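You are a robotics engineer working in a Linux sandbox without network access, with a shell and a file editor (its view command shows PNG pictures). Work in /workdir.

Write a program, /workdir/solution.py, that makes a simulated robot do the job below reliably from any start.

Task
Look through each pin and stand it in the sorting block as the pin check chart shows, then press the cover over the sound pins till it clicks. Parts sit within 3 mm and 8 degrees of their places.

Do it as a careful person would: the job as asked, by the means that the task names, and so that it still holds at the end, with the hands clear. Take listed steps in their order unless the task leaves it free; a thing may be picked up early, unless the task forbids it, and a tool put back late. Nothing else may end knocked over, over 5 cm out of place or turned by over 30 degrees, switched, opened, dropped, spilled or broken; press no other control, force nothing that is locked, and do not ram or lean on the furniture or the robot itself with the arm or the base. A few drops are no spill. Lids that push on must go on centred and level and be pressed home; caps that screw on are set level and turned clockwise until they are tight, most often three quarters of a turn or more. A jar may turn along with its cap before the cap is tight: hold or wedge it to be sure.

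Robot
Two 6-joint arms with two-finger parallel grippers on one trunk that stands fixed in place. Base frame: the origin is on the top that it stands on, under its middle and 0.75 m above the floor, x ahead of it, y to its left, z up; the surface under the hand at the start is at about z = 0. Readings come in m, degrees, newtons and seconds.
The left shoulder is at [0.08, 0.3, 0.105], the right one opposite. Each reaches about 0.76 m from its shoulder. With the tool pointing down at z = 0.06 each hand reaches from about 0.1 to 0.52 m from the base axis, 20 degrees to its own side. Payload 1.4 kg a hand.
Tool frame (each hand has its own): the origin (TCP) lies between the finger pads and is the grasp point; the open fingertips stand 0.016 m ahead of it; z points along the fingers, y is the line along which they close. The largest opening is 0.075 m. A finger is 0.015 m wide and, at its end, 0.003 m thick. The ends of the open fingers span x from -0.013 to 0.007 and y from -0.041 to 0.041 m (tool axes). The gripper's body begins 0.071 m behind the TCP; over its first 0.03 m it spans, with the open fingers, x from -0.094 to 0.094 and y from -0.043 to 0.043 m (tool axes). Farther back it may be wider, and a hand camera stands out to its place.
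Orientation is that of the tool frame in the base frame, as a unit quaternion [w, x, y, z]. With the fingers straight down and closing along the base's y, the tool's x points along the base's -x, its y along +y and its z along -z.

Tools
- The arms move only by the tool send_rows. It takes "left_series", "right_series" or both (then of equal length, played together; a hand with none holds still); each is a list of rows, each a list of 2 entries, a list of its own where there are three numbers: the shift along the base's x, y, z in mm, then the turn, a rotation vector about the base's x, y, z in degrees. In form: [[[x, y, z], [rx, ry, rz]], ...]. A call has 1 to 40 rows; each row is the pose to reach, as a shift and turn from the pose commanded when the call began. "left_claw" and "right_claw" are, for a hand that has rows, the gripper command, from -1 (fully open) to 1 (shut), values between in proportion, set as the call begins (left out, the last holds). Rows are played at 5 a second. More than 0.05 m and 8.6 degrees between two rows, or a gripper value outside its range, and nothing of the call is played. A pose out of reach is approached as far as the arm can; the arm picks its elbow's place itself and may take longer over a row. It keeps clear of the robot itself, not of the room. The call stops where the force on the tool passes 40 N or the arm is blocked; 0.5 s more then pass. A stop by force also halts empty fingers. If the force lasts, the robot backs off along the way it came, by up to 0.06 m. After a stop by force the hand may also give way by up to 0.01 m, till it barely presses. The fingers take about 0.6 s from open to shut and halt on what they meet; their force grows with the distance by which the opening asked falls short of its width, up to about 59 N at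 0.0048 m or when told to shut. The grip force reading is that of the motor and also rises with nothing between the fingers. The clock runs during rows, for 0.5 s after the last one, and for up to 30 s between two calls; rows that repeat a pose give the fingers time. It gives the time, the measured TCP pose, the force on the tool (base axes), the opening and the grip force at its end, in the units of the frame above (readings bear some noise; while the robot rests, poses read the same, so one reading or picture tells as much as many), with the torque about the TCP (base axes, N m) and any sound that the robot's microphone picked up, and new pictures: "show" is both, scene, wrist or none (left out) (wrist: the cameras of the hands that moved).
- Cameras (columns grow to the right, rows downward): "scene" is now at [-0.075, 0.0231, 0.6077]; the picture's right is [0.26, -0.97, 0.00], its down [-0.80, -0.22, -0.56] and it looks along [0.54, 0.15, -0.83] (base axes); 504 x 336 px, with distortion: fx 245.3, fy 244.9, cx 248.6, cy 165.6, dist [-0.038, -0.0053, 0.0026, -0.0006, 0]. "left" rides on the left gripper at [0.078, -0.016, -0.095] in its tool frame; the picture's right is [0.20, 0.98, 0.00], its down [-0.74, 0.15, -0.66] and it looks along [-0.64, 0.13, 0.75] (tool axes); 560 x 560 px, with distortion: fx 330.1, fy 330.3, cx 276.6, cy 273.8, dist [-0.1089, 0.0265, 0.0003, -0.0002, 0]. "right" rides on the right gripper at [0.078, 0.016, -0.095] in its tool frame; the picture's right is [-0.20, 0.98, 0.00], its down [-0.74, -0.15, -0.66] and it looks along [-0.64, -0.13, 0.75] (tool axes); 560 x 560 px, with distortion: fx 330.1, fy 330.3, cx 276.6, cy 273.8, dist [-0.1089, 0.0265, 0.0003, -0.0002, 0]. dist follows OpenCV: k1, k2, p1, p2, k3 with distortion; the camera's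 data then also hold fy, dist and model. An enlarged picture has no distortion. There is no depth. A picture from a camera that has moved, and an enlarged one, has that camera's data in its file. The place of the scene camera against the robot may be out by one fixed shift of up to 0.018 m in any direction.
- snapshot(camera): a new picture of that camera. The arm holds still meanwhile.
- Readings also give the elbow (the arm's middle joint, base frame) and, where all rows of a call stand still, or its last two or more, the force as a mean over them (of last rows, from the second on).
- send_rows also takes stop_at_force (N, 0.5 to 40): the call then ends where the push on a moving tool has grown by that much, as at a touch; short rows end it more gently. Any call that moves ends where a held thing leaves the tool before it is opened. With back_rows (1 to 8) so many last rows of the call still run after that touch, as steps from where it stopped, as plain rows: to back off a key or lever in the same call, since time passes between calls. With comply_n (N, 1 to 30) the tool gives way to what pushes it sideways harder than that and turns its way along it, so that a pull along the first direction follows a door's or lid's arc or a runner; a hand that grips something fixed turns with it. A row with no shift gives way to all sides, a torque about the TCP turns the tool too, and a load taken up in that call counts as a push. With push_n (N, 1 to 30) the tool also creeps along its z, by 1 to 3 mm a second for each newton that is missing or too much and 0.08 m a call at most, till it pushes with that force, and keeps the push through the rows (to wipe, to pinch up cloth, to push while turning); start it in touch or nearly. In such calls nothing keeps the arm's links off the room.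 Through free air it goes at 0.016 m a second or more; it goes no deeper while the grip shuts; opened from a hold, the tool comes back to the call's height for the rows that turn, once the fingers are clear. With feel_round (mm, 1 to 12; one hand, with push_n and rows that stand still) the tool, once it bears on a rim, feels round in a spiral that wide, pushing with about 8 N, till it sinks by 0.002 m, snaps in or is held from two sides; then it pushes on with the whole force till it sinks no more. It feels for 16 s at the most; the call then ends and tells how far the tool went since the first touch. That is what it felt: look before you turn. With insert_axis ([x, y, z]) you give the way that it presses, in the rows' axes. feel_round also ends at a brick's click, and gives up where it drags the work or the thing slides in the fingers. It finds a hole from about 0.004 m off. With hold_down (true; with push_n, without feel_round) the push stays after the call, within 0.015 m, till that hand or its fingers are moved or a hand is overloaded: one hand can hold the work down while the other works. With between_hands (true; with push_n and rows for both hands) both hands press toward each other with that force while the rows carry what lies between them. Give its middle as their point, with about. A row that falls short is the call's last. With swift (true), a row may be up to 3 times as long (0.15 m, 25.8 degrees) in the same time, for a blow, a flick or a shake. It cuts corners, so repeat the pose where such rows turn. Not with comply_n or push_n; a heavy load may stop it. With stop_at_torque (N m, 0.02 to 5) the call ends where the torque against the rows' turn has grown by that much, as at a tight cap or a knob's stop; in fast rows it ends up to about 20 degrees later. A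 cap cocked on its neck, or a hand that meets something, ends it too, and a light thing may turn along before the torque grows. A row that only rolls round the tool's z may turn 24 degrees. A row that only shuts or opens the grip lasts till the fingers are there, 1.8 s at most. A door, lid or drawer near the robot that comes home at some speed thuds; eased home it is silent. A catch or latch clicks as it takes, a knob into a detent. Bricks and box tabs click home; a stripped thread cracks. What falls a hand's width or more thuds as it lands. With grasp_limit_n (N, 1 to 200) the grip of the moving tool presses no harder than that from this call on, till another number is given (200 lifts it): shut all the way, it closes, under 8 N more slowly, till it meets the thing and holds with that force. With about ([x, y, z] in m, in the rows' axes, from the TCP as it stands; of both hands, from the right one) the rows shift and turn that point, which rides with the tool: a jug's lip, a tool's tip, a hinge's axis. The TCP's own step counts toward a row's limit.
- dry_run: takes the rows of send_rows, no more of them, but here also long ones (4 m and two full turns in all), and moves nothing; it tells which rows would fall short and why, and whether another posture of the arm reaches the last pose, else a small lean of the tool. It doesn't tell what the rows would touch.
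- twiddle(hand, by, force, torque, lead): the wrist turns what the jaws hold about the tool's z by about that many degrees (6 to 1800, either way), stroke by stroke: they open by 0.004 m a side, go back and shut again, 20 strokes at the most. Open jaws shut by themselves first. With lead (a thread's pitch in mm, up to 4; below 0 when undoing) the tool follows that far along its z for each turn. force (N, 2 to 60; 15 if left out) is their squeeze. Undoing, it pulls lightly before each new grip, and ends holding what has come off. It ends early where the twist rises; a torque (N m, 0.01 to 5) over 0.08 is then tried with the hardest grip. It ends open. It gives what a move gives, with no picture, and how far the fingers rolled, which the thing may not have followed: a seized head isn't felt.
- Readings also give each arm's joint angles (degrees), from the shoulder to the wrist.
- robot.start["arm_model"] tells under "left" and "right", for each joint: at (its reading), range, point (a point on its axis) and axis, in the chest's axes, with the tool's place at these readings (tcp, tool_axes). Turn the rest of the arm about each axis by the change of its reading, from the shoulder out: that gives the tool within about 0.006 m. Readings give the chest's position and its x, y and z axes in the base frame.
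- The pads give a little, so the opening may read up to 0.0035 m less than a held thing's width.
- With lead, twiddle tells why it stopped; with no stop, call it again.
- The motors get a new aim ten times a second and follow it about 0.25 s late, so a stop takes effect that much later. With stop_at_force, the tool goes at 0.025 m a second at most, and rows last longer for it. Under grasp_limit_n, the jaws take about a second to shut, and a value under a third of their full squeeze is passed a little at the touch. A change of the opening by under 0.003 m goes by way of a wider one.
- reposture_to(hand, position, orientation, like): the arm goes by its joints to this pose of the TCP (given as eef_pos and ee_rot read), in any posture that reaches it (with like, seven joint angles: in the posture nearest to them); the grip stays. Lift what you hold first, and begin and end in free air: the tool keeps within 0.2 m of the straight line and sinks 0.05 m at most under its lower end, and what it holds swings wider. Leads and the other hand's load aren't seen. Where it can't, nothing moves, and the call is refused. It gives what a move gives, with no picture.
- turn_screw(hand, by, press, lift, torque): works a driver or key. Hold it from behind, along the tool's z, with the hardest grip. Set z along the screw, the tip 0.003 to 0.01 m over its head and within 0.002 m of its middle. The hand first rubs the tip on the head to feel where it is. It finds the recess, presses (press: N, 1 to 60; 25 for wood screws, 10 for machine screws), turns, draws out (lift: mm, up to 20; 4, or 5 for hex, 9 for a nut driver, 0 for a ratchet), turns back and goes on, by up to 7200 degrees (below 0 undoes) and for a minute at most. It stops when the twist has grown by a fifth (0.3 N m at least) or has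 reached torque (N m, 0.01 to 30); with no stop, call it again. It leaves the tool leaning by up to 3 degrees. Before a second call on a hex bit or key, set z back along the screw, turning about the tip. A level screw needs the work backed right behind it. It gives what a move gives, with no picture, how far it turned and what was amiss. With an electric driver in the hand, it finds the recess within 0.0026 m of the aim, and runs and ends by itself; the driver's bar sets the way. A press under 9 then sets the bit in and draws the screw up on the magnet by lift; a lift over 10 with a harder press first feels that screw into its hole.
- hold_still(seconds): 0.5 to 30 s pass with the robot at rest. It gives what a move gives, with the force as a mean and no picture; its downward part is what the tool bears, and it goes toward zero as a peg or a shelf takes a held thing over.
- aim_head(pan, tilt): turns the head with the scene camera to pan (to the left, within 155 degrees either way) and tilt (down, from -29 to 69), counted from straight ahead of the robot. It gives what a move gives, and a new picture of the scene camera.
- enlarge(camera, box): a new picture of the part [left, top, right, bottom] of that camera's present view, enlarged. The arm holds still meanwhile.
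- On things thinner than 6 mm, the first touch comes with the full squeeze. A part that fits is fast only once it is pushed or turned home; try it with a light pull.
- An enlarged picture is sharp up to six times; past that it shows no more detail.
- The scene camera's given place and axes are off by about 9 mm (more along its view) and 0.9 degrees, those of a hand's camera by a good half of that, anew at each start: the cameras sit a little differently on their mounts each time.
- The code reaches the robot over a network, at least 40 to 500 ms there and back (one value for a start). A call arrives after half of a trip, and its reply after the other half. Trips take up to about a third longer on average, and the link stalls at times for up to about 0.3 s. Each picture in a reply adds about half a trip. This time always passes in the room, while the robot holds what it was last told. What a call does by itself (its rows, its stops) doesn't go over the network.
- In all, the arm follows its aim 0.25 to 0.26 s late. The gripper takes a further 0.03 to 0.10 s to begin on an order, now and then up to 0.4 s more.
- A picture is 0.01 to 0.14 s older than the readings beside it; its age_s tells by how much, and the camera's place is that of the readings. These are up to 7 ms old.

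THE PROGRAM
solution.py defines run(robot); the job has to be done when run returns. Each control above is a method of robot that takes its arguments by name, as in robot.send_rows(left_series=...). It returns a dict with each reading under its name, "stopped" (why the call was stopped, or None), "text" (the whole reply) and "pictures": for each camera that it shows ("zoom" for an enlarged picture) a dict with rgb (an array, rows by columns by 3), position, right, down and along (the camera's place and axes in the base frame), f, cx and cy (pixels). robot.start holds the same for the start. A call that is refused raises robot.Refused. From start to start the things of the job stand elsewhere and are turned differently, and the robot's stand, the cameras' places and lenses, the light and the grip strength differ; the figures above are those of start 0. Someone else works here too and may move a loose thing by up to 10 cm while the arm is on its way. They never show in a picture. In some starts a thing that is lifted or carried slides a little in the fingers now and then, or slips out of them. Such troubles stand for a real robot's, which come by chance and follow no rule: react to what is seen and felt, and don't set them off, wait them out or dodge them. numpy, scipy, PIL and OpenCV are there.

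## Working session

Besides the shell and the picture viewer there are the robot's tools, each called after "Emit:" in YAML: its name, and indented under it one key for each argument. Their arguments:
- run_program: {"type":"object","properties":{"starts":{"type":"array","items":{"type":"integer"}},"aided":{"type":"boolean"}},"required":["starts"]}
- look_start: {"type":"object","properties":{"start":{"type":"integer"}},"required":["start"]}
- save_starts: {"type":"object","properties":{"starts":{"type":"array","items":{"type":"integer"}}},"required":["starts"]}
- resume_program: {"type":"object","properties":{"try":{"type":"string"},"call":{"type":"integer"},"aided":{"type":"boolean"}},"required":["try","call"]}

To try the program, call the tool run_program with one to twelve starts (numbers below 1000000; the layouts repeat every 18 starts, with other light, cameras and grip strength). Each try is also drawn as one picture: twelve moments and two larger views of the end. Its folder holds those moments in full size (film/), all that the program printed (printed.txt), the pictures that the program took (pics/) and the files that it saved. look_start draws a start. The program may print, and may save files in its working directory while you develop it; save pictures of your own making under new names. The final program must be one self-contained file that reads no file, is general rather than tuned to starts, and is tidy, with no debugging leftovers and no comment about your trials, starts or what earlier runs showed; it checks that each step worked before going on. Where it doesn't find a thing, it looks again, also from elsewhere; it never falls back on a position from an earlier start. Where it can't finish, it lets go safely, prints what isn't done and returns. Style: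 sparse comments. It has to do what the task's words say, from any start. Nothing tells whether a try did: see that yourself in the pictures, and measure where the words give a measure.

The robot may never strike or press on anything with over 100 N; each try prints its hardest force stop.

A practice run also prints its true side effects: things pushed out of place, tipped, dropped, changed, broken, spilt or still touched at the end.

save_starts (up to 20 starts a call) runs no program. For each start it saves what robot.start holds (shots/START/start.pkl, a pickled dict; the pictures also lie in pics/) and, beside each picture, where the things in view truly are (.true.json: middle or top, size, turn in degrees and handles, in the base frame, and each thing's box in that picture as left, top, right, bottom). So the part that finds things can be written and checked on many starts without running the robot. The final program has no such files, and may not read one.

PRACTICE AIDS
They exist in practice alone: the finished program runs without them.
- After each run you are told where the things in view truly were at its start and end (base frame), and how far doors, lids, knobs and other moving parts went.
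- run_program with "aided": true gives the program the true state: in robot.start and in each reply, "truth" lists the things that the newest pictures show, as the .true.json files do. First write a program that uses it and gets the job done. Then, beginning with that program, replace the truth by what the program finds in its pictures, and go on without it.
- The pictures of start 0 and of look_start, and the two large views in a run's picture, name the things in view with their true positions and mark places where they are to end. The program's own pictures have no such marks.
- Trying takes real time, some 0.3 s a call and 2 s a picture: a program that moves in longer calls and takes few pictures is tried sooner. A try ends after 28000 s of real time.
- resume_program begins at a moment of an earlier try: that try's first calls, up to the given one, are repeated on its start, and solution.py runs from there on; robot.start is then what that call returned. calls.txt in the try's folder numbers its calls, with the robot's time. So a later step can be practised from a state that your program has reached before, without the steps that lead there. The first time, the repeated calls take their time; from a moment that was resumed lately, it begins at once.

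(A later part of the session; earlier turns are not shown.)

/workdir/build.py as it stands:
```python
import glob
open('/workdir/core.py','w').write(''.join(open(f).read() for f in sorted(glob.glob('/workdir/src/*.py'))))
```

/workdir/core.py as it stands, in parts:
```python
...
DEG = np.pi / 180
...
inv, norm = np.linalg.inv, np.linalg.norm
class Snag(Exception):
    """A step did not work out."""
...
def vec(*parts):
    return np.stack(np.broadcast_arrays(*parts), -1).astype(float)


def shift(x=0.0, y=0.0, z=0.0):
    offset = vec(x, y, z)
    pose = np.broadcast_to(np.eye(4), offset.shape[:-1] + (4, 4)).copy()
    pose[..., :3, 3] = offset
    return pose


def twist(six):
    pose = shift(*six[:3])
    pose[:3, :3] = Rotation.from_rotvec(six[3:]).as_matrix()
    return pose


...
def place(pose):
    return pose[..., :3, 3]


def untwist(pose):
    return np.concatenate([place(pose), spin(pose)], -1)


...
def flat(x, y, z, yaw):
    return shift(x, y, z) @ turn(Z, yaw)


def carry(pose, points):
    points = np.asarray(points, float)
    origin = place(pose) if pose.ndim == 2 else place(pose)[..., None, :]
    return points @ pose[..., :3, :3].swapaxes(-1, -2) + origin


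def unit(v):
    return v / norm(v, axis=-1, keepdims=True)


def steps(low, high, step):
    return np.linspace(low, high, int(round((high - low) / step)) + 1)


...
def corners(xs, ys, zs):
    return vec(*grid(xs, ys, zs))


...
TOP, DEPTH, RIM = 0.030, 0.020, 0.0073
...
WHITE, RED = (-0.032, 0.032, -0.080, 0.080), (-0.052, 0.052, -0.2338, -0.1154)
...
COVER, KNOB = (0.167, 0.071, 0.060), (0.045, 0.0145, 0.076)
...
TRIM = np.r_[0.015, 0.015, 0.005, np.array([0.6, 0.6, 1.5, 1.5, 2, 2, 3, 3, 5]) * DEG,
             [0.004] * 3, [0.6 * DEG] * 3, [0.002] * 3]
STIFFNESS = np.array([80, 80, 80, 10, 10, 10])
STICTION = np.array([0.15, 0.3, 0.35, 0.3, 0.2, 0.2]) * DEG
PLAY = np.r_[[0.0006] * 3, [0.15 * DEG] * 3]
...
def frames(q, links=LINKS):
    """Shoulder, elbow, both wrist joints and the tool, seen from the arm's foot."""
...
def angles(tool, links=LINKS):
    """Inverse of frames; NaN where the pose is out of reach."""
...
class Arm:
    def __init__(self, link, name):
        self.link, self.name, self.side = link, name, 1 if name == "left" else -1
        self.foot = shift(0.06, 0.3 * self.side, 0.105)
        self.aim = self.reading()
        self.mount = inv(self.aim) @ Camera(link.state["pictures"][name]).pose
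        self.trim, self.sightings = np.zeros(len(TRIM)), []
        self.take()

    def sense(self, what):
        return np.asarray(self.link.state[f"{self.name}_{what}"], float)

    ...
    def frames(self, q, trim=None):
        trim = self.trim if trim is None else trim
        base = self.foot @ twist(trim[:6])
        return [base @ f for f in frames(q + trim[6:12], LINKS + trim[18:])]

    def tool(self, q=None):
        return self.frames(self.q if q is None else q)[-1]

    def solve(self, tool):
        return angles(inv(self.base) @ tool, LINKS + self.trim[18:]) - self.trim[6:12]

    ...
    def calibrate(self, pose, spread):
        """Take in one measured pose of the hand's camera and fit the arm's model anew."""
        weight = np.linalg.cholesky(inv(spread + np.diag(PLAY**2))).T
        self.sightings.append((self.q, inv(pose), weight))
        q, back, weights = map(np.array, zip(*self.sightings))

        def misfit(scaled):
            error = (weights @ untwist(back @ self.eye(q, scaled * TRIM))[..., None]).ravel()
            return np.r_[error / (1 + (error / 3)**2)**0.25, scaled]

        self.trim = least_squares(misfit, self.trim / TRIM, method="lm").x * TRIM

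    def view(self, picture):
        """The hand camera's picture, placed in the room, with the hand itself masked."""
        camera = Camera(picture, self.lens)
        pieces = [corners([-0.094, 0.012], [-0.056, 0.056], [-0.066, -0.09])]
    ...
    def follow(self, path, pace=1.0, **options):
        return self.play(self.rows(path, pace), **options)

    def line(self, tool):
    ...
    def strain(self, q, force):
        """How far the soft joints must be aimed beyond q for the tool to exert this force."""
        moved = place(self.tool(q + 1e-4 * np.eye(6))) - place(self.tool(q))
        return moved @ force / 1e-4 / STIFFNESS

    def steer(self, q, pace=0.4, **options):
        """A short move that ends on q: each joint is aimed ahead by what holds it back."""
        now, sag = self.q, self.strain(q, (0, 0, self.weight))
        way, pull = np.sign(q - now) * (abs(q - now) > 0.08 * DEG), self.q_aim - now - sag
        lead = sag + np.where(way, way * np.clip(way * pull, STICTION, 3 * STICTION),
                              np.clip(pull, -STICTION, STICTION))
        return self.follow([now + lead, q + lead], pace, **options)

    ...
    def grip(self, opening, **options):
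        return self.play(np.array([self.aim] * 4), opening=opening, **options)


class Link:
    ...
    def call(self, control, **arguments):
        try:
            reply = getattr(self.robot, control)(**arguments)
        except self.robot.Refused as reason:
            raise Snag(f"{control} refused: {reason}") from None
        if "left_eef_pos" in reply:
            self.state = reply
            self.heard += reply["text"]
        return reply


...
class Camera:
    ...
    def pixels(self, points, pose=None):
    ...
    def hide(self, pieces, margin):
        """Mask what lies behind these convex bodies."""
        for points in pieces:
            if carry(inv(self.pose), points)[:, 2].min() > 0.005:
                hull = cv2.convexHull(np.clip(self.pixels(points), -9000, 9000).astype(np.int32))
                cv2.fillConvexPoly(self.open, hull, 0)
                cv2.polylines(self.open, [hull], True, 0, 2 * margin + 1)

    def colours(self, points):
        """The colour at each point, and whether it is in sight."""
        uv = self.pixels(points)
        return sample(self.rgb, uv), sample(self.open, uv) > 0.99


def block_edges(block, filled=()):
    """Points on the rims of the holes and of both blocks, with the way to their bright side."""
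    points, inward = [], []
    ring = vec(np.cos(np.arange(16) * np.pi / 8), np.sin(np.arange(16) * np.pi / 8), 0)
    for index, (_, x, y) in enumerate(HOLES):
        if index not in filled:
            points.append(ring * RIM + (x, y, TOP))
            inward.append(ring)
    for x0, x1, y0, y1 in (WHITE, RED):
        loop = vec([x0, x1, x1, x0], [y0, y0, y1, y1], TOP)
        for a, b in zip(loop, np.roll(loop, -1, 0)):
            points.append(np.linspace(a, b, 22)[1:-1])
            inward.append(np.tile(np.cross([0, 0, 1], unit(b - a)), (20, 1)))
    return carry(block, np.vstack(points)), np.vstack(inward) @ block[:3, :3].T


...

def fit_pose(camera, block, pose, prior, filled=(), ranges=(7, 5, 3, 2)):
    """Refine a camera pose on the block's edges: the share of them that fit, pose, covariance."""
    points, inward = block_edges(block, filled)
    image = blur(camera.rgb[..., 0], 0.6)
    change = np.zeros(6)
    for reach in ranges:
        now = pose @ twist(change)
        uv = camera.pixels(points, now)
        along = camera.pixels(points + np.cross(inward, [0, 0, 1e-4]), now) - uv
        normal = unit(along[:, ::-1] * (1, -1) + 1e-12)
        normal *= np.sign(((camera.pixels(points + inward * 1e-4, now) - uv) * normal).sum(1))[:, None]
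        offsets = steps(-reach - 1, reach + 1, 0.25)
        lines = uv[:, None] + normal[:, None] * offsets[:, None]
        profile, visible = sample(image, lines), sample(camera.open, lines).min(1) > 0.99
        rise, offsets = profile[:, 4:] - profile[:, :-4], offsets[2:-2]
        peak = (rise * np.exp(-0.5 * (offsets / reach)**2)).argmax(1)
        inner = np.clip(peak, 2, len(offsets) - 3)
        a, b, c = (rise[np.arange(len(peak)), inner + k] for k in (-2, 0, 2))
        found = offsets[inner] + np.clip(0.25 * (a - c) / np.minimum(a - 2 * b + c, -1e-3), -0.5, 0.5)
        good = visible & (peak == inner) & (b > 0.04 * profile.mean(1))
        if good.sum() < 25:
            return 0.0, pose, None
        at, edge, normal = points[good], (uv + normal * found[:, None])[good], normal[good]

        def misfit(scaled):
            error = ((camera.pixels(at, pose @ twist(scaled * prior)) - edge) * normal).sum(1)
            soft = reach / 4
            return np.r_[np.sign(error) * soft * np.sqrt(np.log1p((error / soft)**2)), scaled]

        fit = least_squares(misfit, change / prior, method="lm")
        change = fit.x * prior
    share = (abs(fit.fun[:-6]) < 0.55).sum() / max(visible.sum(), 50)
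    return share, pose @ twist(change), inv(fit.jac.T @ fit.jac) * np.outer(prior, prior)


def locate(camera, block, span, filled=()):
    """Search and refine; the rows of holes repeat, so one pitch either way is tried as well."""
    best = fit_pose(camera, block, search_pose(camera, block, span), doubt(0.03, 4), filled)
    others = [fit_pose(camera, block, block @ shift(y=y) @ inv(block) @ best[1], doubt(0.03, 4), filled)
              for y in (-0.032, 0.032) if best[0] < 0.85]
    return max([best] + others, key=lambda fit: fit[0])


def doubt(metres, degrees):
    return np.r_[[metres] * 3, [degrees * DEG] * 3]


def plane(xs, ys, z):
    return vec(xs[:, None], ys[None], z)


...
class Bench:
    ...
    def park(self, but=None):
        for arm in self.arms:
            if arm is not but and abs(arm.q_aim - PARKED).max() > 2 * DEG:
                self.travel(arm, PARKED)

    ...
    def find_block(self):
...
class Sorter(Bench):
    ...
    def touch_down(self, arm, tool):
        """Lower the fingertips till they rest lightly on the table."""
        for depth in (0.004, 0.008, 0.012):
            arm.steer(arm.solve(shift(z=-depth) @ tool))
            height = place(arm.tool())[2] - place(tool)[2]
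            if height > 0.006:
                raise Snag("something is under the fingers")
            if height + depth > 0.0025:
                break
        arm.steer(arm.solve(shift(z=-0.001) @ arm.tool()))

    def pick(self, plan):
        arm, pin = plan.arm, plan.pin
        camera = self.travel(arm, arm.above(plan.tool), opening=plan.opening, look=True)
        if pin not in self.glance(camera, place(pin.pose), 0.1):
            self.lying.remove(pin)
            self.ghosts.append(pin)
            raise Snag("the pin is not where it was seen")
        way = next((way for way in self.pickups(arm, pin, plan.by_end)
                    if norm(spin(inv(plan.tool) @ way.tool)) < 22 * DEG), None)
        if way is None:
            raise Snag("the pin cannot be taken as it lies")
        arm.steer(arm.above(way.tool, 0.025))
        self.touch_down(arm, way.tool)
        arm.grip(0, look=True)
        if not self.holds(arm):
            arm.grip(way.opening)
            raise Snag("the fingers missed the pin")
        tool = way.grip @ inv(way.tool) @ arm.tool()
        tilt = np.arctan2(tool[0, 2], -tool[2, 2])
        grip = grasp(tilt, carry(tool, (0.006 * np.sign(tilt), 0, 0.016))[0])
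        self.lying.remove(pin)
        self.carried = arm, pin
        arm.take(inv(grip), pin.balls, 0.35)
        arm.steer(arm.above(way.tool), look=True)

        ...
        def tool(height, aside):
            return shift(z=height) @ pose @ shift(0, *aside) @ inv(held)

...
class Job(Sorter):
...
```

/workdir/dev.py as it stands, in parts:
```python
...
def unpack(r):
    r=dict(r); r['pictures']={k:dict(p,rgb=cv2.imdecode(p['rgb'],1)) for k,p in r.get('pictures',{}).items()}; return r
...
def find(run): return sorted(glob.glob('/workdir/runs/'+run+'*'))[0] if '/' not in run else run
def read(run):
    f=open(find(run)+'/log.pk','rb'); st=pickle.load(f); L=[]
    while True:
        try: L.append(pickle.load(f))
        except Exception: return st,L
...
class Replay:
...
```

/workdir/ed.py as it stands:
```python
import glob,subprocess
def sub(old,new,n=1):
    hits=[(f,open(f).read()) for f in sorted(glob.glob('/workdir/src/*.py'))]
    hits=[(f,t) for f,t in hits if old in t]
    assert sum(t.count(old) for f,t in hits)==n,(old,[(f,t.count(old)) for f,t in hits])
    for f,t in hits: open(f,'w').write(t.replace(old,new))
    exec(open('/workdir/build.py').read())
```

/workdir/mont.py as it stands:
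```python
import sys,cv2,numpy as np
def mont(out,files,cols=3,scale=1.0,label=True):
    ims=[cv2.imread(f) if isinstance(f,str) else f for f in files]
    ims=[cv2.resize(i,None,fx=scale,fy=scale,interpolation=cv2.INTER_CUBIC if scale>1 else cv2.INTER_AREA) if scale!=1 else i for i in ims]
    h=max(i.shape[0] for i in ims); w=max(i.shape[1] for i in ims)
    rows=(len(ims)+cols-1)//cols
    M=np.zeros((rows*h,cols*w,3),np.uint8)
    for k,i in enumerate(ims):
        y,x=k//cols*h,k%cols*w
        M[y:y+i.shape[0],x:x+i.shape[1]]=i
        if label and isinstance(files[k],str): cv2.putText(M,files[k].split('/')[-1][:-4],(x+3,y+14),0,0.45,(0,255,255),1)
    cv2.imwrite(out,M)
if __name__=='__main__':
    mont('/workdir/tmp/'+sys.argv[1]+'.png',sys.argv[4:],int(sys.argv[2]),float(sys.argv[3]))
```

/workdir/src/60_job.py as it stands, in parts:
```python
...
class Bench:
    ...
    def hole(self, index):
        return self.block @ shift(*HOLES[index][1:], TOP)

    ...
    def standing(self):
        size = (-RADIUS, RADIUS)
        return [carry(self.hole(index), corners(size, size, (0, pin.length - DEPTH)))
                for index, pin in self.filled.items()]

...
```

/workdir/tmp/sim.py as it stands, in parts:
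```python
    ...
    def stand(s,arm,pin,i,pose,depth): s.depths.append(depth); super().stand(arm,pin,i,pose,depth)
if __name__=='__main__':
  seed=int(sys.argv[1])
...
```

```bash
cd /workdir; cat > ana.py <<'EOF'
import sys,dev,re
from core import *
np.set_printoptions(precision=1,suppress=True,linewidth=200,sign=' ')
BY=[.115,-.085,.015,-.085,.215,-.085,.015,.015,.015,.115,.015,-.085,-.085,.065,-.085,-.185,.115,.015]
def walk(run):
    R=dev.Replay(run); j=Job(R); k=int(dev.find(run).split('start')[-1])%18
    for i,(n,a,who,r) in enumerate(R.L):
        if isinstance(r,str): yield i+1,n,a,who,r,j,None,None; continue
        s=r['snap']; j.block=s['block']
        if 'left_eef_pos' in r: j.link.state=r
        for arm,(trim,held,aim) in zip(j.arms,s['arms']): arm.trim,arm.held,arm.aim=trim,held,aim
        W=None if j.block is None else flat(.29,BY[k],0,0)@inv(j.block)
        arm=next((x for x in j.arms if x.name+'_series' in a),None)
        yield i+1,n,a,who,r,j,arm,W
if __name__=='__main__':
    lo,hi=map(int,sys.argv[2].split(':')) if len(sys.argv)>2 else (0,9999)
    for i,n,a,who,r,j,arm,W in walk(sys.argv[1]):
        if not lo<=i<=hi: continue
        if isinstance(r,str): print(i,who,'REFUSED',r[:200]); continue
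        o=f"{i} {'.'.join(who[-2:])}"
        if arm and W is not None:
            T=W@arm.tool(); o+=f" {arm.name[0]} c{carry(T,(-.006,0,.016))*1000} w{arm.width*1000:.1f} F{norm(arm.sense('ft_force')):.0f}"
            if arm.held is not None:
                P=T@arm.held; ts=[t for t in r.get('truth') or [] if t['name'].endswith('pin' if r['snap']['carried'] else 'cover')]
                if ts:
                    t=min(ts,key=lambda t:norm(place(P)-t['centre'])); o+=f" {t['name'][:5]} e{carry(inv(P),t['centre'])*1000} tilt {t['tilt']} vs {np.arccos(abs(P[2,0 if r['snap']['carried'] else 2]))/DEG:.0f} p{place(P)*1000}"
        h=re.findall(r'heard: (.*)',r.get('text',''))
        print(o,*h,r.get('stopped') or '')
EOF
python3 ana.py 014 26:95
```

```text
26 calibrate.travel r c[ 224.5   84.2  136.8] w75.0 F1 
27 calibrate.travel r c[ 376.2    8.4  140.8] w75.0 F0 
28 calibrate.travel r c[256.  -41.3 147.2] w75.0 F0 
29 calibrate.travel r c[240.8 -50.6 132.2] w75.0 F2 
30 park.travel r c[ 352.2 -291.5  474.6] w75.0 F1 
31 check_holes.zoom 
32 tiles.zoom 
33 tiles.zoom 
34 pick.travel r c[ 263.1 -260.9   45.6] w29.9 F2 
35 pick.steer r c[ 260.  -261.6   25. ] w29.9 F1 
36 touch_down.steer r c[ 259.  -261.3    3.3] w29.9 F6 
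37 touch_down.steer r c[ 259.  -261.6    3.4] w29.9 F6 
38 pick.grip r c[ 256.5 -263.8    3.2] w10.8 F4 
39 pick.steer r c[ 260.2 -260.6   44.7] w10.8 F1 short e[-0.6  1.3 -2.5] tilt 89 vs 89 p[ 255.2 -264.7   50.6] 
40 look_through.travel r c[ 85.2 -71.5 102.8] w10.8 F2 short e[-4.5 -1.1 -0.1] tilt 24 vs 22 p[ 90.8 -77.   99.1] 
41 look_through.steer r c[ 82.3 -69.8 103.7] w10.8 F1 short e[-4.2 -1.1 -0.1] tilt 23 vs 21 p[ 87.9 -75.1  99.9] 
42 look_through.zoom 
43 stand.travel r c[257.5 -12.8  91.4] w10.8 F1 short e[-4.2  1.  -0.7] tilt 2 vs 0 p[254.5 -18.1  85.2] 
44 stand.steer r c[260.5 -15.6  59.2] w10.8 F1 short e[-3.   0.8 -0.5] tilt 2 vs 0 p[257.4 -20.8  53. ] 
45 stand.steer r c[262.3 -12.2  64.5] w10.8 F1 short e[-3.2 -0.5 -0.6] tilt 1 vs 1 p[259.3 -17.3  58.2] 
46 stand.steer r c[258.3 -13.4  60.5] w10.8 F1 short e[-3.2 -0.8 -0. ] tilt 2 vs 0 p[255.3 -18.6  54.2] 
47 stand.steer r c[259.7 -13.   49.3] w10.7 F1 short e[-3.   0.6  0.2] tilt 2 vs 0 p[256.6 -18.2  43. ] 
48 let_go.grip r c[259.6 -13.   49.2] w22.9 F1 short e[-13.9   0.4   0.1] tilt 0 vs 0 p[256.5 -18.1  42.9] 
49 stand.steer r c[260.7 -14.   92.4] w22.9 F1 
50 park.travel r c[ 351.4 -293.4  476.7] w22.9 F2 
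51 check_holes.zoom 
52 tiles.zoom 
53 tiles.zoom 
54 pick.travel r c[ 188.  -222.8   44.7] w29.8 F1 
55 pick.steer r c[ 187.  -224.    24.2] w29.8 F1 
56 touch_down.steer r c[ 186.3 -223.9    2.6] w29.9 F7 
57 touch_down.steer r c[ 186.2 -224.     2.7] w29.8 F6 
58 pick.grip r c[ 185.4 -225.     2.5] w11.1 F5 
59 pick.steer r c[ 189.1 -223.2   45.7] w11.1 F1 hollo e[-0.4  0.4 -2.5] tilt 88 vs 89 p[ 176.4 -224.3   51.5] 
60 look_through.travel r c[ 66.7 -84.3 109.8] w11.1 F1 hollo e[-0.9 -0.7 -0.7] tilt 21 vs 21 p[ 73.5 -91.7 100. ] 
61 look_through.steer r c[ 66.3 -83.5 109.4] w11.0 F0 hollo e[-1.6 -0.9 -0.6] tilt 21 vs 21 p[ 73.1 -90.7  99.6] 
62 look_through.zoom 
63 stand.travel r c[ 310.3   51.   102.2] w11.0 F1 hollo e[-0.5  1.5  2.1] tilt 1 vs 0 p[ 304.3   49.9   89.5] 
64 stand.steer r c[ 313.2   51.2   69.8] w11.0 F0 hollo e[ 0.9  1.1  2.1] tilt 0 vs 0 p[ 307.3   50.2   57.1] 
65 stand.steer r c[ 311.4   51.    70.8] w11.0 F2 hollo e[-0.2  0.4  1.4] tilt 1 vs 0 p[ 305.4   49.9   58.2] 
66 stand.steer r c[ 312.2   50.9   71. ] w11.0 F1 hollo e[-0.3  0.4  2.2] tilt 0 vs 0 p[ 306.2   49.9   58.3] 
67 stand.steer r c[ 313.1   51.8   51.4] w11.0 F1 hollo e[ 0.2  0.5  2.1] tilt 0 vs 0 p[ 307.1   50.8   38.7] 
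68 let_go.grip r c[ 313.    51.8   50.9] w22.7 F1 hollo e[-4.2  0.3  1. ] tilt 0 vs 0 p[ 307.    50.8   38.2] 
69 stand.steer r c[ 312.5   51.4  102. ] w22.7 F1 
70 park.travel r c[ 352.9 -289.6  473.9] w22.7 F1 
71 check_holes.zoom 
72 tiles.zoom 
73 tiles.zoom 
74 pick.travel r c[ 142.  -184.4   44.4] w29.9 F1 
75 pick.steer r c[ 138.2 -186.8   24.4] w29.9 F1 
76 touch_down.steer r c[ 137.4 -187.     1.9] w30.0 F7 
77 touch_down.steer r c[ 137.  -186.8    2. ] w29.9 F6 
78 pick.grip r c[ 135.2 -187.3    1.6] w10.8 F3 
79 pick.steer r c[ 138.7 -186.4   45.7] w10.8 F0 hollo e[-0.5  0.6 -1.4] tilt 91 vs 89 p[ 127.1 -179.7   51.4] 
80 look_through.travel r c[ 66.2 -83.8 110.3] w10.8 F1 hollo e[-1.1 -0.7 -0.1] tilt 158 vs 21 p[ 73.1 -91.3 100. ] 
81 look_through.steer r c[ 66.8 -83.6 110.6] w10.8 F1 hollo e[-1.2 -0.  -0.4] tilt 158 vs 21 p[ 73.8 -91.  100.3] 
82 look_through.zoom 
83 stand.travel r c[ 310.3   82.2  102.3] w10.7 F1 hollo e[-0.2  0.9  2.2] tilt 179 vs 1 p[ 304.2   82.1   89.2] 
84 stand.steer r c[ 311.5   83.    71.2] w10.7 F1 hollo e[ 0.   0.9  1.5] tilt 179 vs 0 p[ 305.5   83.1   57.9] 
85 stand.steer r c[ 312.6   82.    72. ] w10.7 F1 hollo e[-0.8  1.   1.6] tilt 179 vs 0 p[ 306.6   82.    58.8] 
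86 stand.steer r c[ 312.6   83.3   73. ] w10.7 F1 hollo e[-0.8  0.7  1.7] tilt 180 vs 0 p[ 306.7   83.3   59.8] 
87 stand.steer r c[ 313.1   82.4   51.8] w10.7 F1 hollo e[-0.5  0.6  1.1] tilt 179 vs 0 p[ 307.1   82.4   38.5] 
88 let_go.grip r c[ 313.5   83.2   50.7] w22.8 F1 hollo e[-3.5 -0.3  1.5] tilt 180 vs 0 p[ 307.5   83.3   37.5] 
89 stand.steer r c[ 311.9   83.2  102.8] w22.8 F3 
90 park.travel r c[ 351.2 -290.   476.1] w22.8 F2 
91 check_holes.zoom 
92 tiles.zoom 
93 tiles.zoom 
94 pick.travel r c[ 288.6 -319.3   42.4] w29.9 F0 
95 pick.steer r c[ 281.5 -316.9   23.5] w29.9 F1 
```

```bash
cd /workdir; cat > tmp/a2.py <<'EOF'
import sys; sys.path.insert(0,'/workdir')
from ana import *
prev={}; D=[]
for i,n,a,who,r,j,arm,W in walk(sys.argv[1]):
    if arm is None: continue
    m,t=np.array(a[arm.name+'_series'][-1]); P=twist(np.r_[0,0,0,t*DEG])@arm.aim; P[:3,3]=place(arm.aim)+m/1000
    qa=angles(inv(arm.foot)@P)
    if who[-2:]==['stand','steer'] and arm.held is not None:
        ts=[t for t in r['truth'] if t['name'].endswith('pin')]; Q=W@arm.tool()@arm.held; t=min(ts,key=lambda t:norm(place(Q)-t['centre']))
        H=np.array([place(W@j.hole(k)) for k in range(15)]); h=H[norm(H[:,:2]-t['centre'][:2],axis=1).argmin()]
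        print(i,arm.name[0],'true',(t['centre']-h)*1000,'moved',(arm.q-prev[arm.name])/DEG*10,'lag',(qa-arm.q)/DEG*10)
    prev[arm.name]=arm.q
EOF
python3 tmp/a2.py 014; python3 ana.py 014 | grep touch_down | cut -c1-80
```

```text
44 r true [ 1.  -1.6 20. ] moved [ -7.2  36.8  57.4 -95.4   1.4   3.5] lag [ 2.4  1.2  3.  -8.7 -5.2  2.5]
45 r true [  4.    1.4  25. ] moved [ 5.3 -1.4 -4.4 -4.6 -8.5  1.8] lag [ 2.1 -3.4 -1.  -5.1 -0.1  0.1]
46 r true [-0.  -0.6 21. ] moved [ 0.6 -0.4  4.9  2.6  7.3 -2.8] lag [ 0.6 -2.7  1.1  0.5  0.  -1.1]
47 r true [-0.   0.4 10. ] moved [ -0.2  21.8  14.2 -34.9  -2.7   4.1] lag [ 0.4  0.9  5.9 -9.3 -1.6 -1. ]
64 r true [-1. -0. 28.] moved [ -1.9  27.1  44.6 -70.1  -4.6  10.1] lag [-0.4  1.4  1.9 -4.3 -3.9 -0.2]
65 r true [-2. -1. 28.] moved [ 2.1 -2.7 -0.3  3.8  1.5 -7.4] lag [ 0.5 -4.2  1.5 -2.1 -0.1  1.1]
66 r true [-2. -1. 28.] moved [-1.2  0.1 -0.2 -0.1 -0.5  6.4] lag [-1.3 -4.3  1.2 -8.  -0.2 -1.3]
67 r true [-1. -0.  9.] moved [ -0.1  21.   23.6 -45.7  -0.7  -0.9] lag [ -0.6  -0.1   5.  -10.3   0.2  -4. ]
84 r true [-2.  1. 28.] moved [ -0.4  15.   52.6 -72.1  -1.5   3.5] lag [-2.3  2.5 -0.2 -1.8 -5.6  0.8]
85 r true [-1.  0. 28.] moved [-0.9  1.5 -3.7  4.9 -2.7 -1.5] lag [-1.4  1.  -3.5 -0.4 -4.5 -1.7]
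86 r true [-1.  1. 29.] moved [ 0.5 -0.2 -1.1 -1.8 -0.1 -1.2] lag [-1.8 -4.8 -1.7 -4.6  1.2 -0.3]
87 r true [ 0.  0.  8.] moved [ -0.8  14.7  28.7 -41.2   0.5   1.8] lag [-0.8  0.6  3.4 -4.8  1.9  2.1]
104 r true [-2.  1. 29.] moved [  3.6   5.9  61.  -68.5  -4.8   2.4] lag [ 0.2  3.6  0.8 -1.2 -4.5  2. ]
105 r true [-2. -0. 28.] moved [-2.3  3.6 -4.1  6.5  0.5  5.4] lag [-0.5  1.7 -2.2 -1.7 -4.5 -3.4]
106 r true [-2. -0. 28.] moved [ 1.3 -2.1  2.7 -2.8  0.1 -2.7] lag [ 1.2 -4.   2.1 -4.9 -4.6 -6.1]
107 r true [-1. -0. 10.] moved [  0.9   8.3  32.6 -44.1  -7.7  -5.5] lag [ 0.3  2.5  1.  -2.1  3.1 -2.7]
125 l true [-0.  2. 25.] moved [  6.7  25.9  65.7 -92.6   2.5  -7.3] lag [-1.1  2.4  0.6 -5.4  4.1 -3.4]
126 l true [-0.  2. 29.] moved [-6.5 -4.4 -4.   4.5  4.9 -1.1] lag [ 0.9 -1.2 -2.4 -2.8  0.2  3.9]
127 l true [-0.  0.  7.] moved [ -0.7  33.   41.5 -74.4   0.    0.6] lag [ 4.  -0.3  1.1  0.  -4.4  4.8]
144 l true [-1.  2. 27.] moved [  2.1  28.2  62.3 -92.3   6.6  -7.1] lag [-0.7  6.6 -3.4 -1.4  5.2 -5.8]
145 l true [-1.  2. 25.] moved [ 0.1  5.2 -1.4  1.3 -0.7 -1.2] lag [-3.8  5.7 -9.   3.3  7.3 -7. ]
146 l true [  1.   1.  32.] moved [ -3.5  -3.1 -10.8   9.8   4.6  -4.6] lag [-2.6 -1.4 -2.8 -3.6  4.9 -2.5]
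147 l true [-0. -0.  9.] moved [ -1.8  30.6  42.4 -73.1  -2.    2.6] lag [ 1.   2.9  1.5 -3.  -0.6  2.4]
36 touch_down.steer r c[ 259.  -261.3    3.3] w29.9 F6 
37 touch_down.steer r c[ 259.  -261.6    3.4] w29.9 F6 
56 touch_down.steer r c[ 186.3 -223.9    2.6] w29.9 F7 
57 touch_down.steer r c[ 186.2 -224.     2.7] w29.8 F6 
76 touch_down.steer r c[ 137.4 -187.     1.9] w30.0 F7 
77 touch_down.steer r c[ 137.  -186.8    2. ] w29.9 F6 
96 touch_down.steer r c[ 281.9 -316.2    2.9] w29.9 F6 
97 touch_down.steer r c[ 281.8 -316.2    3. ] w29.9 F7 
116 touch_down.steer l c[ 183.3  251.7    1.9] w30.3 F7 
117 touch_down.steer l c[ 183.4  251.9    2. ] w30.3 F6 
136 touch_down.steer l c[ 223.8  363.5    2. ] w29.7 F6 
137 touch_down.steer l c[ 223.8  363.4    2.1] w29.7 F5 
```

```bash
cd /workdir; cat > tmp/a3.py <<'EOF'
import sys; sys.path.insert(0,'/workdir')
from ana import *
import mont
ims=[]
for i,n,a,who,r,j,arm,W in walk(sys.argv[1]):
    if arm is None or arm.held is None or not r['pictures']: continue
    arm.sightings=[0]*8
    c=arm.view(dev.unpack(r)['pictures'][arm.name]); L=r['snap']['carried'][2]; P=arm.tool()@arm.held
    j.filled={k:Pin(None,l) for k,(_,l) in r['snap']['filled'].items()}
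    if who[-2:]==['pick','steer']:
        rgb,_=c.colours(carry(P,plane(steps(-.032,.032,.00015),steps(-.012,.012,.00015),0))); im=rgb[...,::-1].astype(np.uint8).copy()
        for u in (-L/2,L/2): im[int((u+.032)/.00015),::3]=(0,0,255)
        for v in (-.006,.006): im[::6,int((v+.012)/.00015)]=(0,0,255)
        ims.append(im)
    if who[-2]=='stand':
        size=(-RADIUS-.001,RADIUS+.001); c.hide(j.standing()+[carry(P,corners((-.026,.026),size,size))],3)
        share,pose,sp=fit_pose(c,j.block,c.pose,doubt(.003,.7),j.filled,(8,6,4,2)); Q=W@pose@inv(c.pose)@P
        t=min([t for t in r['truth'] if t['name'].endswith('pin')],key=lambda t:norm(place(Q)-t['centre']))
        print(i,who[-1],round(share,2),'fix',(place(Q)-place(W@P))*1000,'left',(t['centre']-place(Q))*1000)
        if who[-1]=='travel' and len(sys.argv)>2:
            im=c.rgb[...,::-1].astype(np.uint8).copy()
            for u in c.pixels(block_edges(j.block,j.filled)[0],pose): cv2.circle(im,tuple(np.clip(u,-99,999).astype(int).tolist()),1,(255,0,0),-1)
            ims.append(im[:430,:])
mont.mont('tmp/a.png',[x for x in ims if x.shape[1]<300] if len(sys.argv)<3 else [x for x in ims if x.shape[1]>300],3 if len(sys.argv)>2 else 8,1)
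EOF
python3 tmp/a3.py 014 1; cp tmp/a.png tmp/b.png; python3 tmp/a3.py 014 >/dev/null
```

```text
43 travel 0.88 fix [-0.4  0.8 -1.1] left [-0.1  0.3 -3.1]
44 steer 0.49 fix [ 1.   1.8 -0.8] left [-1.4 -1.  -2.2]
45 steer 0.47 fix [ 1.5  0.8 -1. ] left [-0.8 -0.5 -2.2]
46 steer 0.51 fix [ 1.1  0.5 -0.7] left [-0.3 -0.9 -2.4]
47 steer 0.37 fix [ 0.2 -0.5 -0.8] left [-0.8  0.6 -2.2]
63 travel 0.94 fix [-1.2  0.7 -0.5] left [-1.1  0.4 -0. ]
64 steer 0.92 fix [-0.5  0.5 -0.3] left [-1.8  0.3  1.2]
65 steer 0.93 fix [ 0.7 -0.3 -0.7] left [-2.1  0.4  0.5]
66 steer 0.95 fix [-0.2  0.2 -0.7] left [-2.  -0.1  0.5]
67 steer 0.58 fix [ 0.5 -0.1 -0.6] left [-2.6  0.3  0.9]
83 travel 0.91 fix [-0.8  0.4 -0.3] left [-1.4  0.4  0.1]
84 steer 0.92 fix [-0.2  0.6 -0.3] left [-1.3  0.3  0.3]
85 steer 0.92 fix [-0.4  0.1 -0.3] left [-1.2  0.8 -0.4]
86 steer 0.93 fix [ 0.   0.1 -0.8] left [-1.7  0.6 -0. ]
87 steer 0.61 fix [ 1.5  0.1 -0.6] left [-2.6  0.5  0. ]
103 travel 0.9 fix [ 1.4 -0.3  0. ] left [-2.6  1.  -0. ]
104 steer 0.85 fix [ 1.4 -0.7 -0.4] left [-1.6  0.9 -0.1]
105 steer 0.84 fix [ 0.1  0.5 -0.3] left [-1.8  0.1  0. ]
106 steer 0.83 fix [ 0.9 -0.3 -0.6] left [-1.5  0.5 -0.1]
107 steer 0.34 fix [ 2.   2.7 -0.7] left [-3.1 -2.5  0.2]
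124 travel 0.83 fix [-0.2 -1.7 -0.2] left [ 0.6  0.4 -2.3]
125 steer 0.92 fix [-0.  -0.1 -0.2] left [-0.3 -0.3 -2. ]
126 steer 0.95 fix [ 0.7  1.2 -0.4] left [-0.7  0.5 -1.7]
127 steer 0.35 fix [ 0.1  3.3 -0.2] left [-0.5 -3.1 -1.6]
143 travel 0.86 fix [-0.1 -0.6 -0. ] left [-0.9  0.4 -0.4]
144 steer 0.97 fix [ 0.3 -0.1 -0.2] left [-0.9 -0.2 -0.6]
145 steer 0.96 fix [ 0.5 -0.1 -0.5] left [-0.9 -0.1 -0.5]
146 steer 0.93 fix [ 1.1  1.  -0.3] left [-0.6  0.5 -0.4]
147 steer 0.67 fix [-0.1 -1.2 -0.1] left [ 0.6  2.   0. ]
```

View /workdir/tmp/a.png

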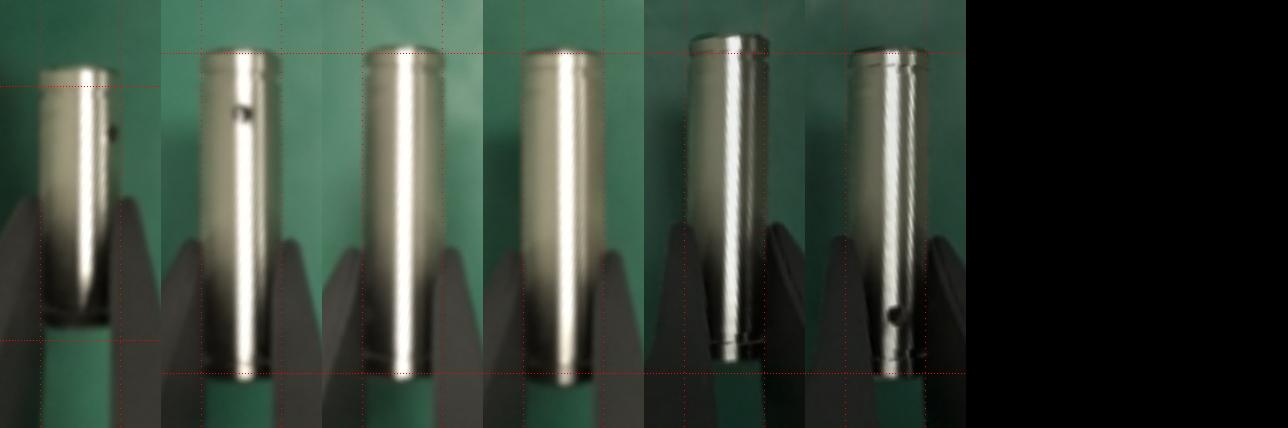

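View /workdir/tmp/b.png

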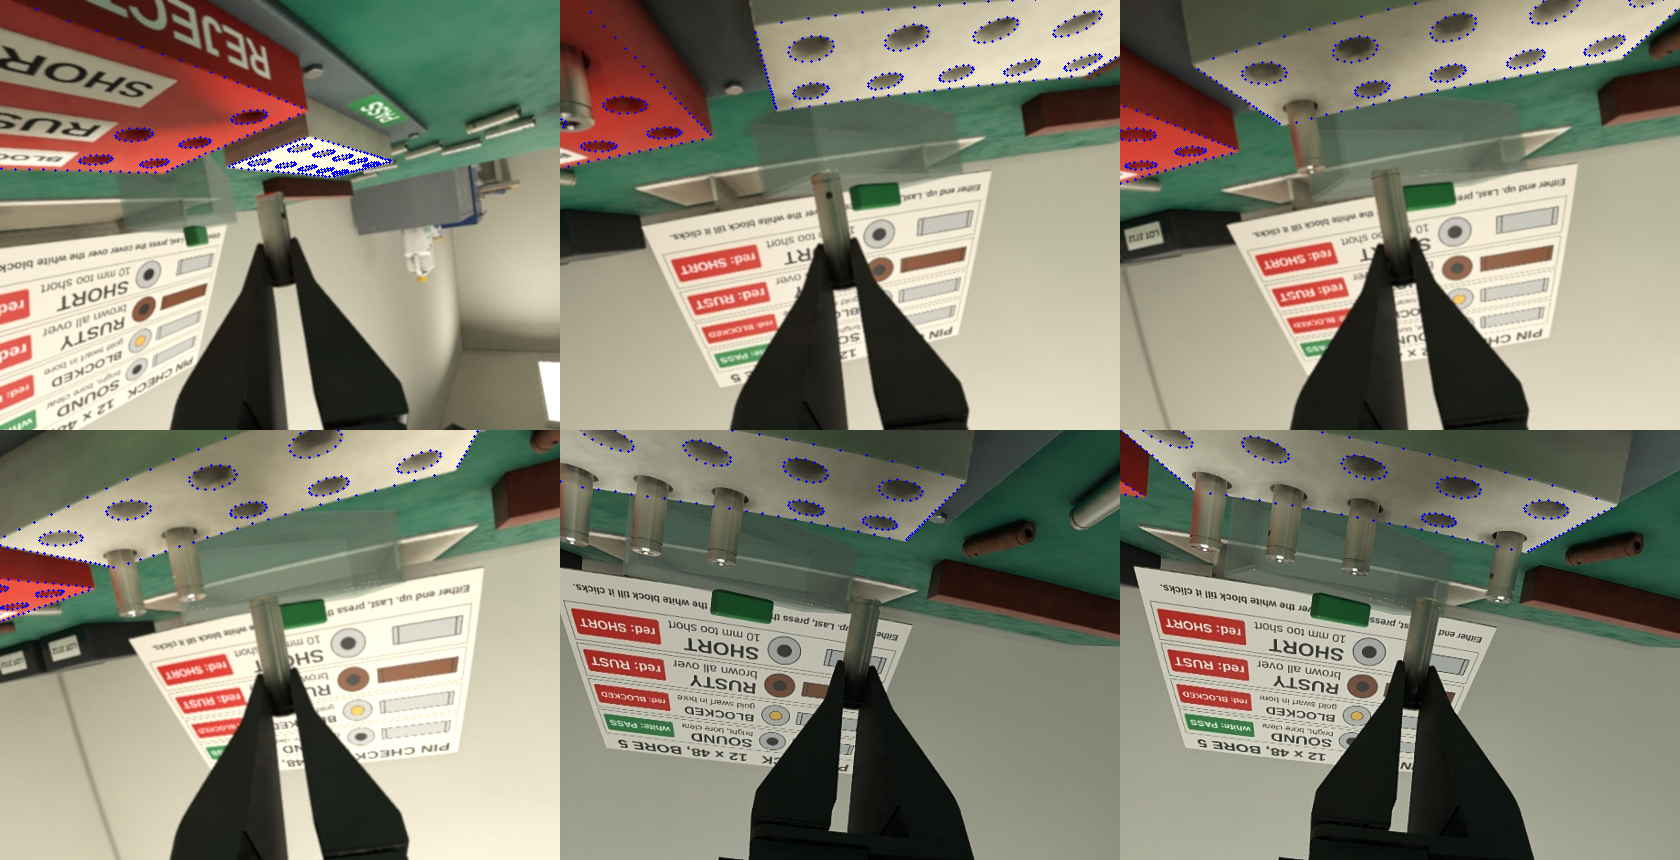

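```bash
cd /workdir; python3 - <<'EOF'
from ed import sub
# general edge fit
sub('''def fit_pose(camera, block, pose, prior, filled=(), ranges=(7, 5, 3, 2)):
    """Refine a camera pose on the block's edges: the share of them that fit, pose, covariance."""
    points, inward = block_edges(block, filled)
    image''','''def fit_edges(camera, points, inward, posed, prior, ranges):
    """Refine the camera pose posed(change) on edges: the share that fit, change, covariance."""
    image''')
sub("        now = pose @ twist(change)\n","        now = posed(change)\n")
sub("            return 0.0, pose, None\n","            return 0.0, change, None\n")
sub("camera.pixels(at, pose @ twist(scaled * prior))","camera.pixels(at, posed(scaled * prior))")
sub('''    return share, pose @ twist(change), inv(fit.jac.T @ fit.jac) * np.outer(prior, prior)
''','''    return share, change, inv(fit.jac.T @ fit.jac) * np.outer(prior, prior)


def fit_pose(camera, block, pose, prior, filled=(), ranges=(7, 5, 3, 2)):
    share, change, spread = fit_edges(camera, *block_edges(block, filled),
                                      lambda d: pose @ twist(d), prior, ranges)
    return share, pose @ twist(change), spread


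def fit_cover(camera, cover):
    """Refine the clear cover's place and heading on its outline, which is paler inside."""
    half = np.array(COVER) * (0.5, 0.5, 1)
    box_corners = corners((-1, 1), (-1, 1), (0, 1)) * half
    loop = box_corners[cv2.convexHull(camera.pixels(carry(cover, box_corners)).astype(np.float32),
                                      returnPoints=False)[:, 0]]
    eye, points, inward = carry(inv(cover), place(camera.pose)), [], []
    for a, b in zip(loop, np.roll(loop, -1, 0)):
        points.append(np.linspace(a, b, int(norm(b - a) / 0.003))[1:-1])
        across = unit(np.cross(b - a, a - eye))
        inward.append(np.tile(across * np.sign(across @ ((0, 0, 0.03) - a)), (len(points[-1]), 1)))
    share, change, _ = fit_edges(camera, carry(cover, np.vstack(points)), np.vstack(inward) @ cover[:3, :3].T,
                                 lambda d: cover @ inv(twist(d)) @ inv(cover) @ camera.pose,
                                 np.r_[0.004, 0.004, 0.0001, np.array([0.05, 0.05, 2]) * DEG], (12, 8, 5, 3))
    return share, cover @ twist(change)
''')
sub('''    for x0, x1, y0, y1 in (WHITE, RED):
        loop = vec([x0, x1, x1, x0], [y0, y0, y1, y1], TOP)
        for a, b in zip(loop, np.roll(loop, -1, 0)):
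            points.append(np.linspace(a, b, 22)[1:-1])
            inward.append(np.tile(np.cross([0, 0, 1], unit(b - a)), (20, 1)))
''','''    for x0, x1, y0, y1 in (WHITE, RED):
        loop = vec([x0, x1, x1, x0], [y0, y0, y1, y1], TOP)
        for a, b in zip(loop, np.roll(loop, -1, 0)):
            points.append(np.linspace(a, b, 22)[1:-1])
            inward.append(np.tile(np.cross([0, 0, 1], unit(b - a)), (20, 1)))
''')
sub("""        along = camera.pixels(points + np.cross(inward, [0, 0, 1e-4]), now) - uv
""","""        along = camera.pixels(points + tangents * 1e-4, now) - uv
""")
sub("def fit_edges(camera, points, inward, posed","def fit_edges(camera, points, inward, tangents, posed")
sub("""    share, change, spread = fit_edges(camera, *block_edges(block, filled),
""","""    points, inward = block_edges(block, filled)
    share, change, spread = fit_edges(camera, points, inward, np.cross(inward, (0, 0, 1)),
""")
t=open('src/30_cam.py').read()
a=t.index("def fit_cover"); b=t.index("def locate")
t=t[:a]+'''def fit_cover(camera, cover):
    """Refine the clear cover's place and heading on its outline, which is paler inside."""
    tips = carry(cover, corners((-0.5, 0.5), (-0.5, 0.5), (0, 1)) * COVER)
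    loop = tips[cv2.convexHull(camera.pixels(tips).astype(np.float32), returnPoints=False)[:, 0]]
    lines = [np.linspace(a, b, int(norm(b - a) / 0.003)) for a, b in zip(loop, np.roll(loop, -1, 0))]
    points = np.vstack([line[1:-1] for line in lines])
    tangents = unit(np.vstack([line[2:] - line[:-2] for line in lines]))
    prior = np.r_[0.004, 0.004, 0.0001, 0.05 * DEG, 0.05 * DEG, 2 * DEG]
    share, change, _ = fit_edges(camera, points, unit(tips.mean(0) - points), tangents,
                                 lambda d: cover @ inv(cover @ twist(d)) @ camera.pose,
                                 prior, (12, 8, 5, 3))
    return share, cover @ twist(change)


'''+t[b:]
open('src/30_cam.py','w').write(t)
sub("STICTION = np.array([0.15, 0.3, 0.35, 0.3, 0.2, 0.2]) * DEG","STICTION = np.array([0.1, 0.25, 0.25, 0.15, 0.2, 0.15]) * DEG")
sub("np.clip(way * pull, STICTION, 3 * STICTION)","np.clip(way * pull, STICTION, 2 * STICTION)")
sub('''        self.trim, self.sightings = np.zeros(len(TRIM)), []''','''        self.trim, self.sightings, self.touches = np.zeros(len(TRIM)), [], []''')
sub('''        self.sightings.append((self.q, inv(pose), weight))
        q, back, weights = map(np.array, zip(*self.sightings))

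        def misfit(scaled):
            error = (weights @ untwist(back @ self.eye(q, scaled * TRIM))[..., None]).ravel()
''','''        self.sightings.append((self.q, inv(pose), weight))
        self.refit()

    def refit(self):
        q, back, weights = map(np.array, zip(*self.sightings))
        touches = np.reshape(self.touches, (-1, 6))

        def misfit(scaled):
            error = (weights @ untwist(back @ self.eye(q, scaled * TRIM))[..., None]).ravel()
            tips = carry(self.frames(touches, scaled * TRIM)[-1], vec([-0.006, 0.006], 0, 0.016))
            error = np.r_[error, tips[..., 2].min(1) / 0.0012]
''')
sub('''        for depth in (0.004, 0.008, 0.012):
            arm.steer(arm.solve(shift(z=-depth) @ tool))
            height = place(arm.tool())[2] - place(tool)[2]
            if height > 0.006:
                raise Snag("something is under the fingers")
            if height + depth > 0.0025:
                break
        arm.steer(arm.solve(shift(z=-0.001) @ arm.tool()))
''','''        for depth in (0.0035, 0.007, 0.011):
            arm.steer(arm.solve(shift(z=-depth) @ tool))
            height = place(arm.tool())[2] - place(tool)[2]
            if height > 0.007:
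                raise Snag("something is under the fingers")
            if height + depth > 0.003:
                break
        arm.follow([arm.q + arm.strain(arm.q, (0, 0, -1.5))])
''')
sub('''        self.lying.remove(pin)
        self.carried = arm, pin
''','''        arm.touches.append(resting)
        arm.refit()
        self.lying.remove(pin)
        self.carried = arm, pin
''')
sub('''        self.touch_down(arm, way.tool)
        arm.grip(0, look=True)
''','''        self.touch_down(arm, way.tool)
        resting = arm.q
        arm.grip(0, look=True)
''')
EOF
cat > tmp/a4.py <<'EOF'
import sys; sys.path.insert(0,'/workdir')
import dev,core,mont,glob
from core import *
np.set_printoptions(precision=1,suppress=True,linewidth=170)
ims=[]
def show(c,P):
    im=c.rgb[...,::-1].astype(np.uint8).copy(); 
    for u in c.pixels(carry(P,corners((-.5,.5),(-.5,.5),(0,1))*COVER)): cv2.circle(im,tuple(np.round(u).astype(int).tolist()),3,(0,0,255),1)
    ims.append(im)
for run in ('012','013'):
    R=dev.Replay(run); j=Job(R); j.park(); j.find_block(); W=flat(.29,.115,0,0)@inv(j.block)
    for i,(n,a,who,r) in enumerate(R.L):
        if n=='enlarge' and i>6:
            c=Camera(dev.unpack(r)['pictures']['zoom'],j.head.pose); t=[t for t in r['truth'] if 'cover' in t['name']][0]
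            if t['tilt']>3: continue
            P=inv(W)@flat(*t['centre'][:2],t['centre'][2]-.038,t['yaw']*DEG); o=[]
            for d in ((0,0,0),(.003,.003,1.5),(-.004,-.002,-1.5)):
                s,Q=fit_cover(c,P@flat(*d[:2],0,d[2]*DEG)); e=untwist(inv(P)@Q); o+=[round(s*100),np.r_[e[:2]*1000,e[5]/DEG]]
            print(run,i+1,t['centre'],*o); show(c,Q)
mont.mont('tmp/a.png',ims,3,1)
EOF
python3 tmp/a4.py
```

```text
012 8 [0.437, 0.1, 0.038] 60 [-1.5  0.2  0. ] 59 [-1.5  0.2  0. ] 60 [-1.5  0.2  0. ]
012 25 [0.291, 0.111, 0.071] 46 [-1.6 -0.8  1. ] 47 [-1.6 -0.8  1. ] 47 [-1.6 -0.8  1. ]
012 35 [0.298, 0.132, 0.068] 39 [-1.6  4.4  0.1] 40 [-1.6  4.4  0.1] 37 [-1.6  4.4  0.1]
013 8 [0.437, 0.1, 0.038] 59 [-1.5  0.4  0. ] 59 [-1.5  0.4  0. ] 59 [-1.5  0.4  0. ]
013 28 [0.29, 0.116, 0.076] 47 [-0.2  1.3  0.1] 47 [-0.2  1.4  0.1] 47 [-0.2  1.4  0.1]
013 31 [0.29, 0.115, 0.062] 32 [-0.3  3.1  0. ] 43 [-0.3  6.4  0.1] 47 [-0.1 -7.1  0.1]
013 33 [0.29, 0.115, 0.044] 47 [-0.7 -0.2  0.2] 47 [-0.7 -0.2  0.2] 48 [-0.7 -0.2  0.2]
```

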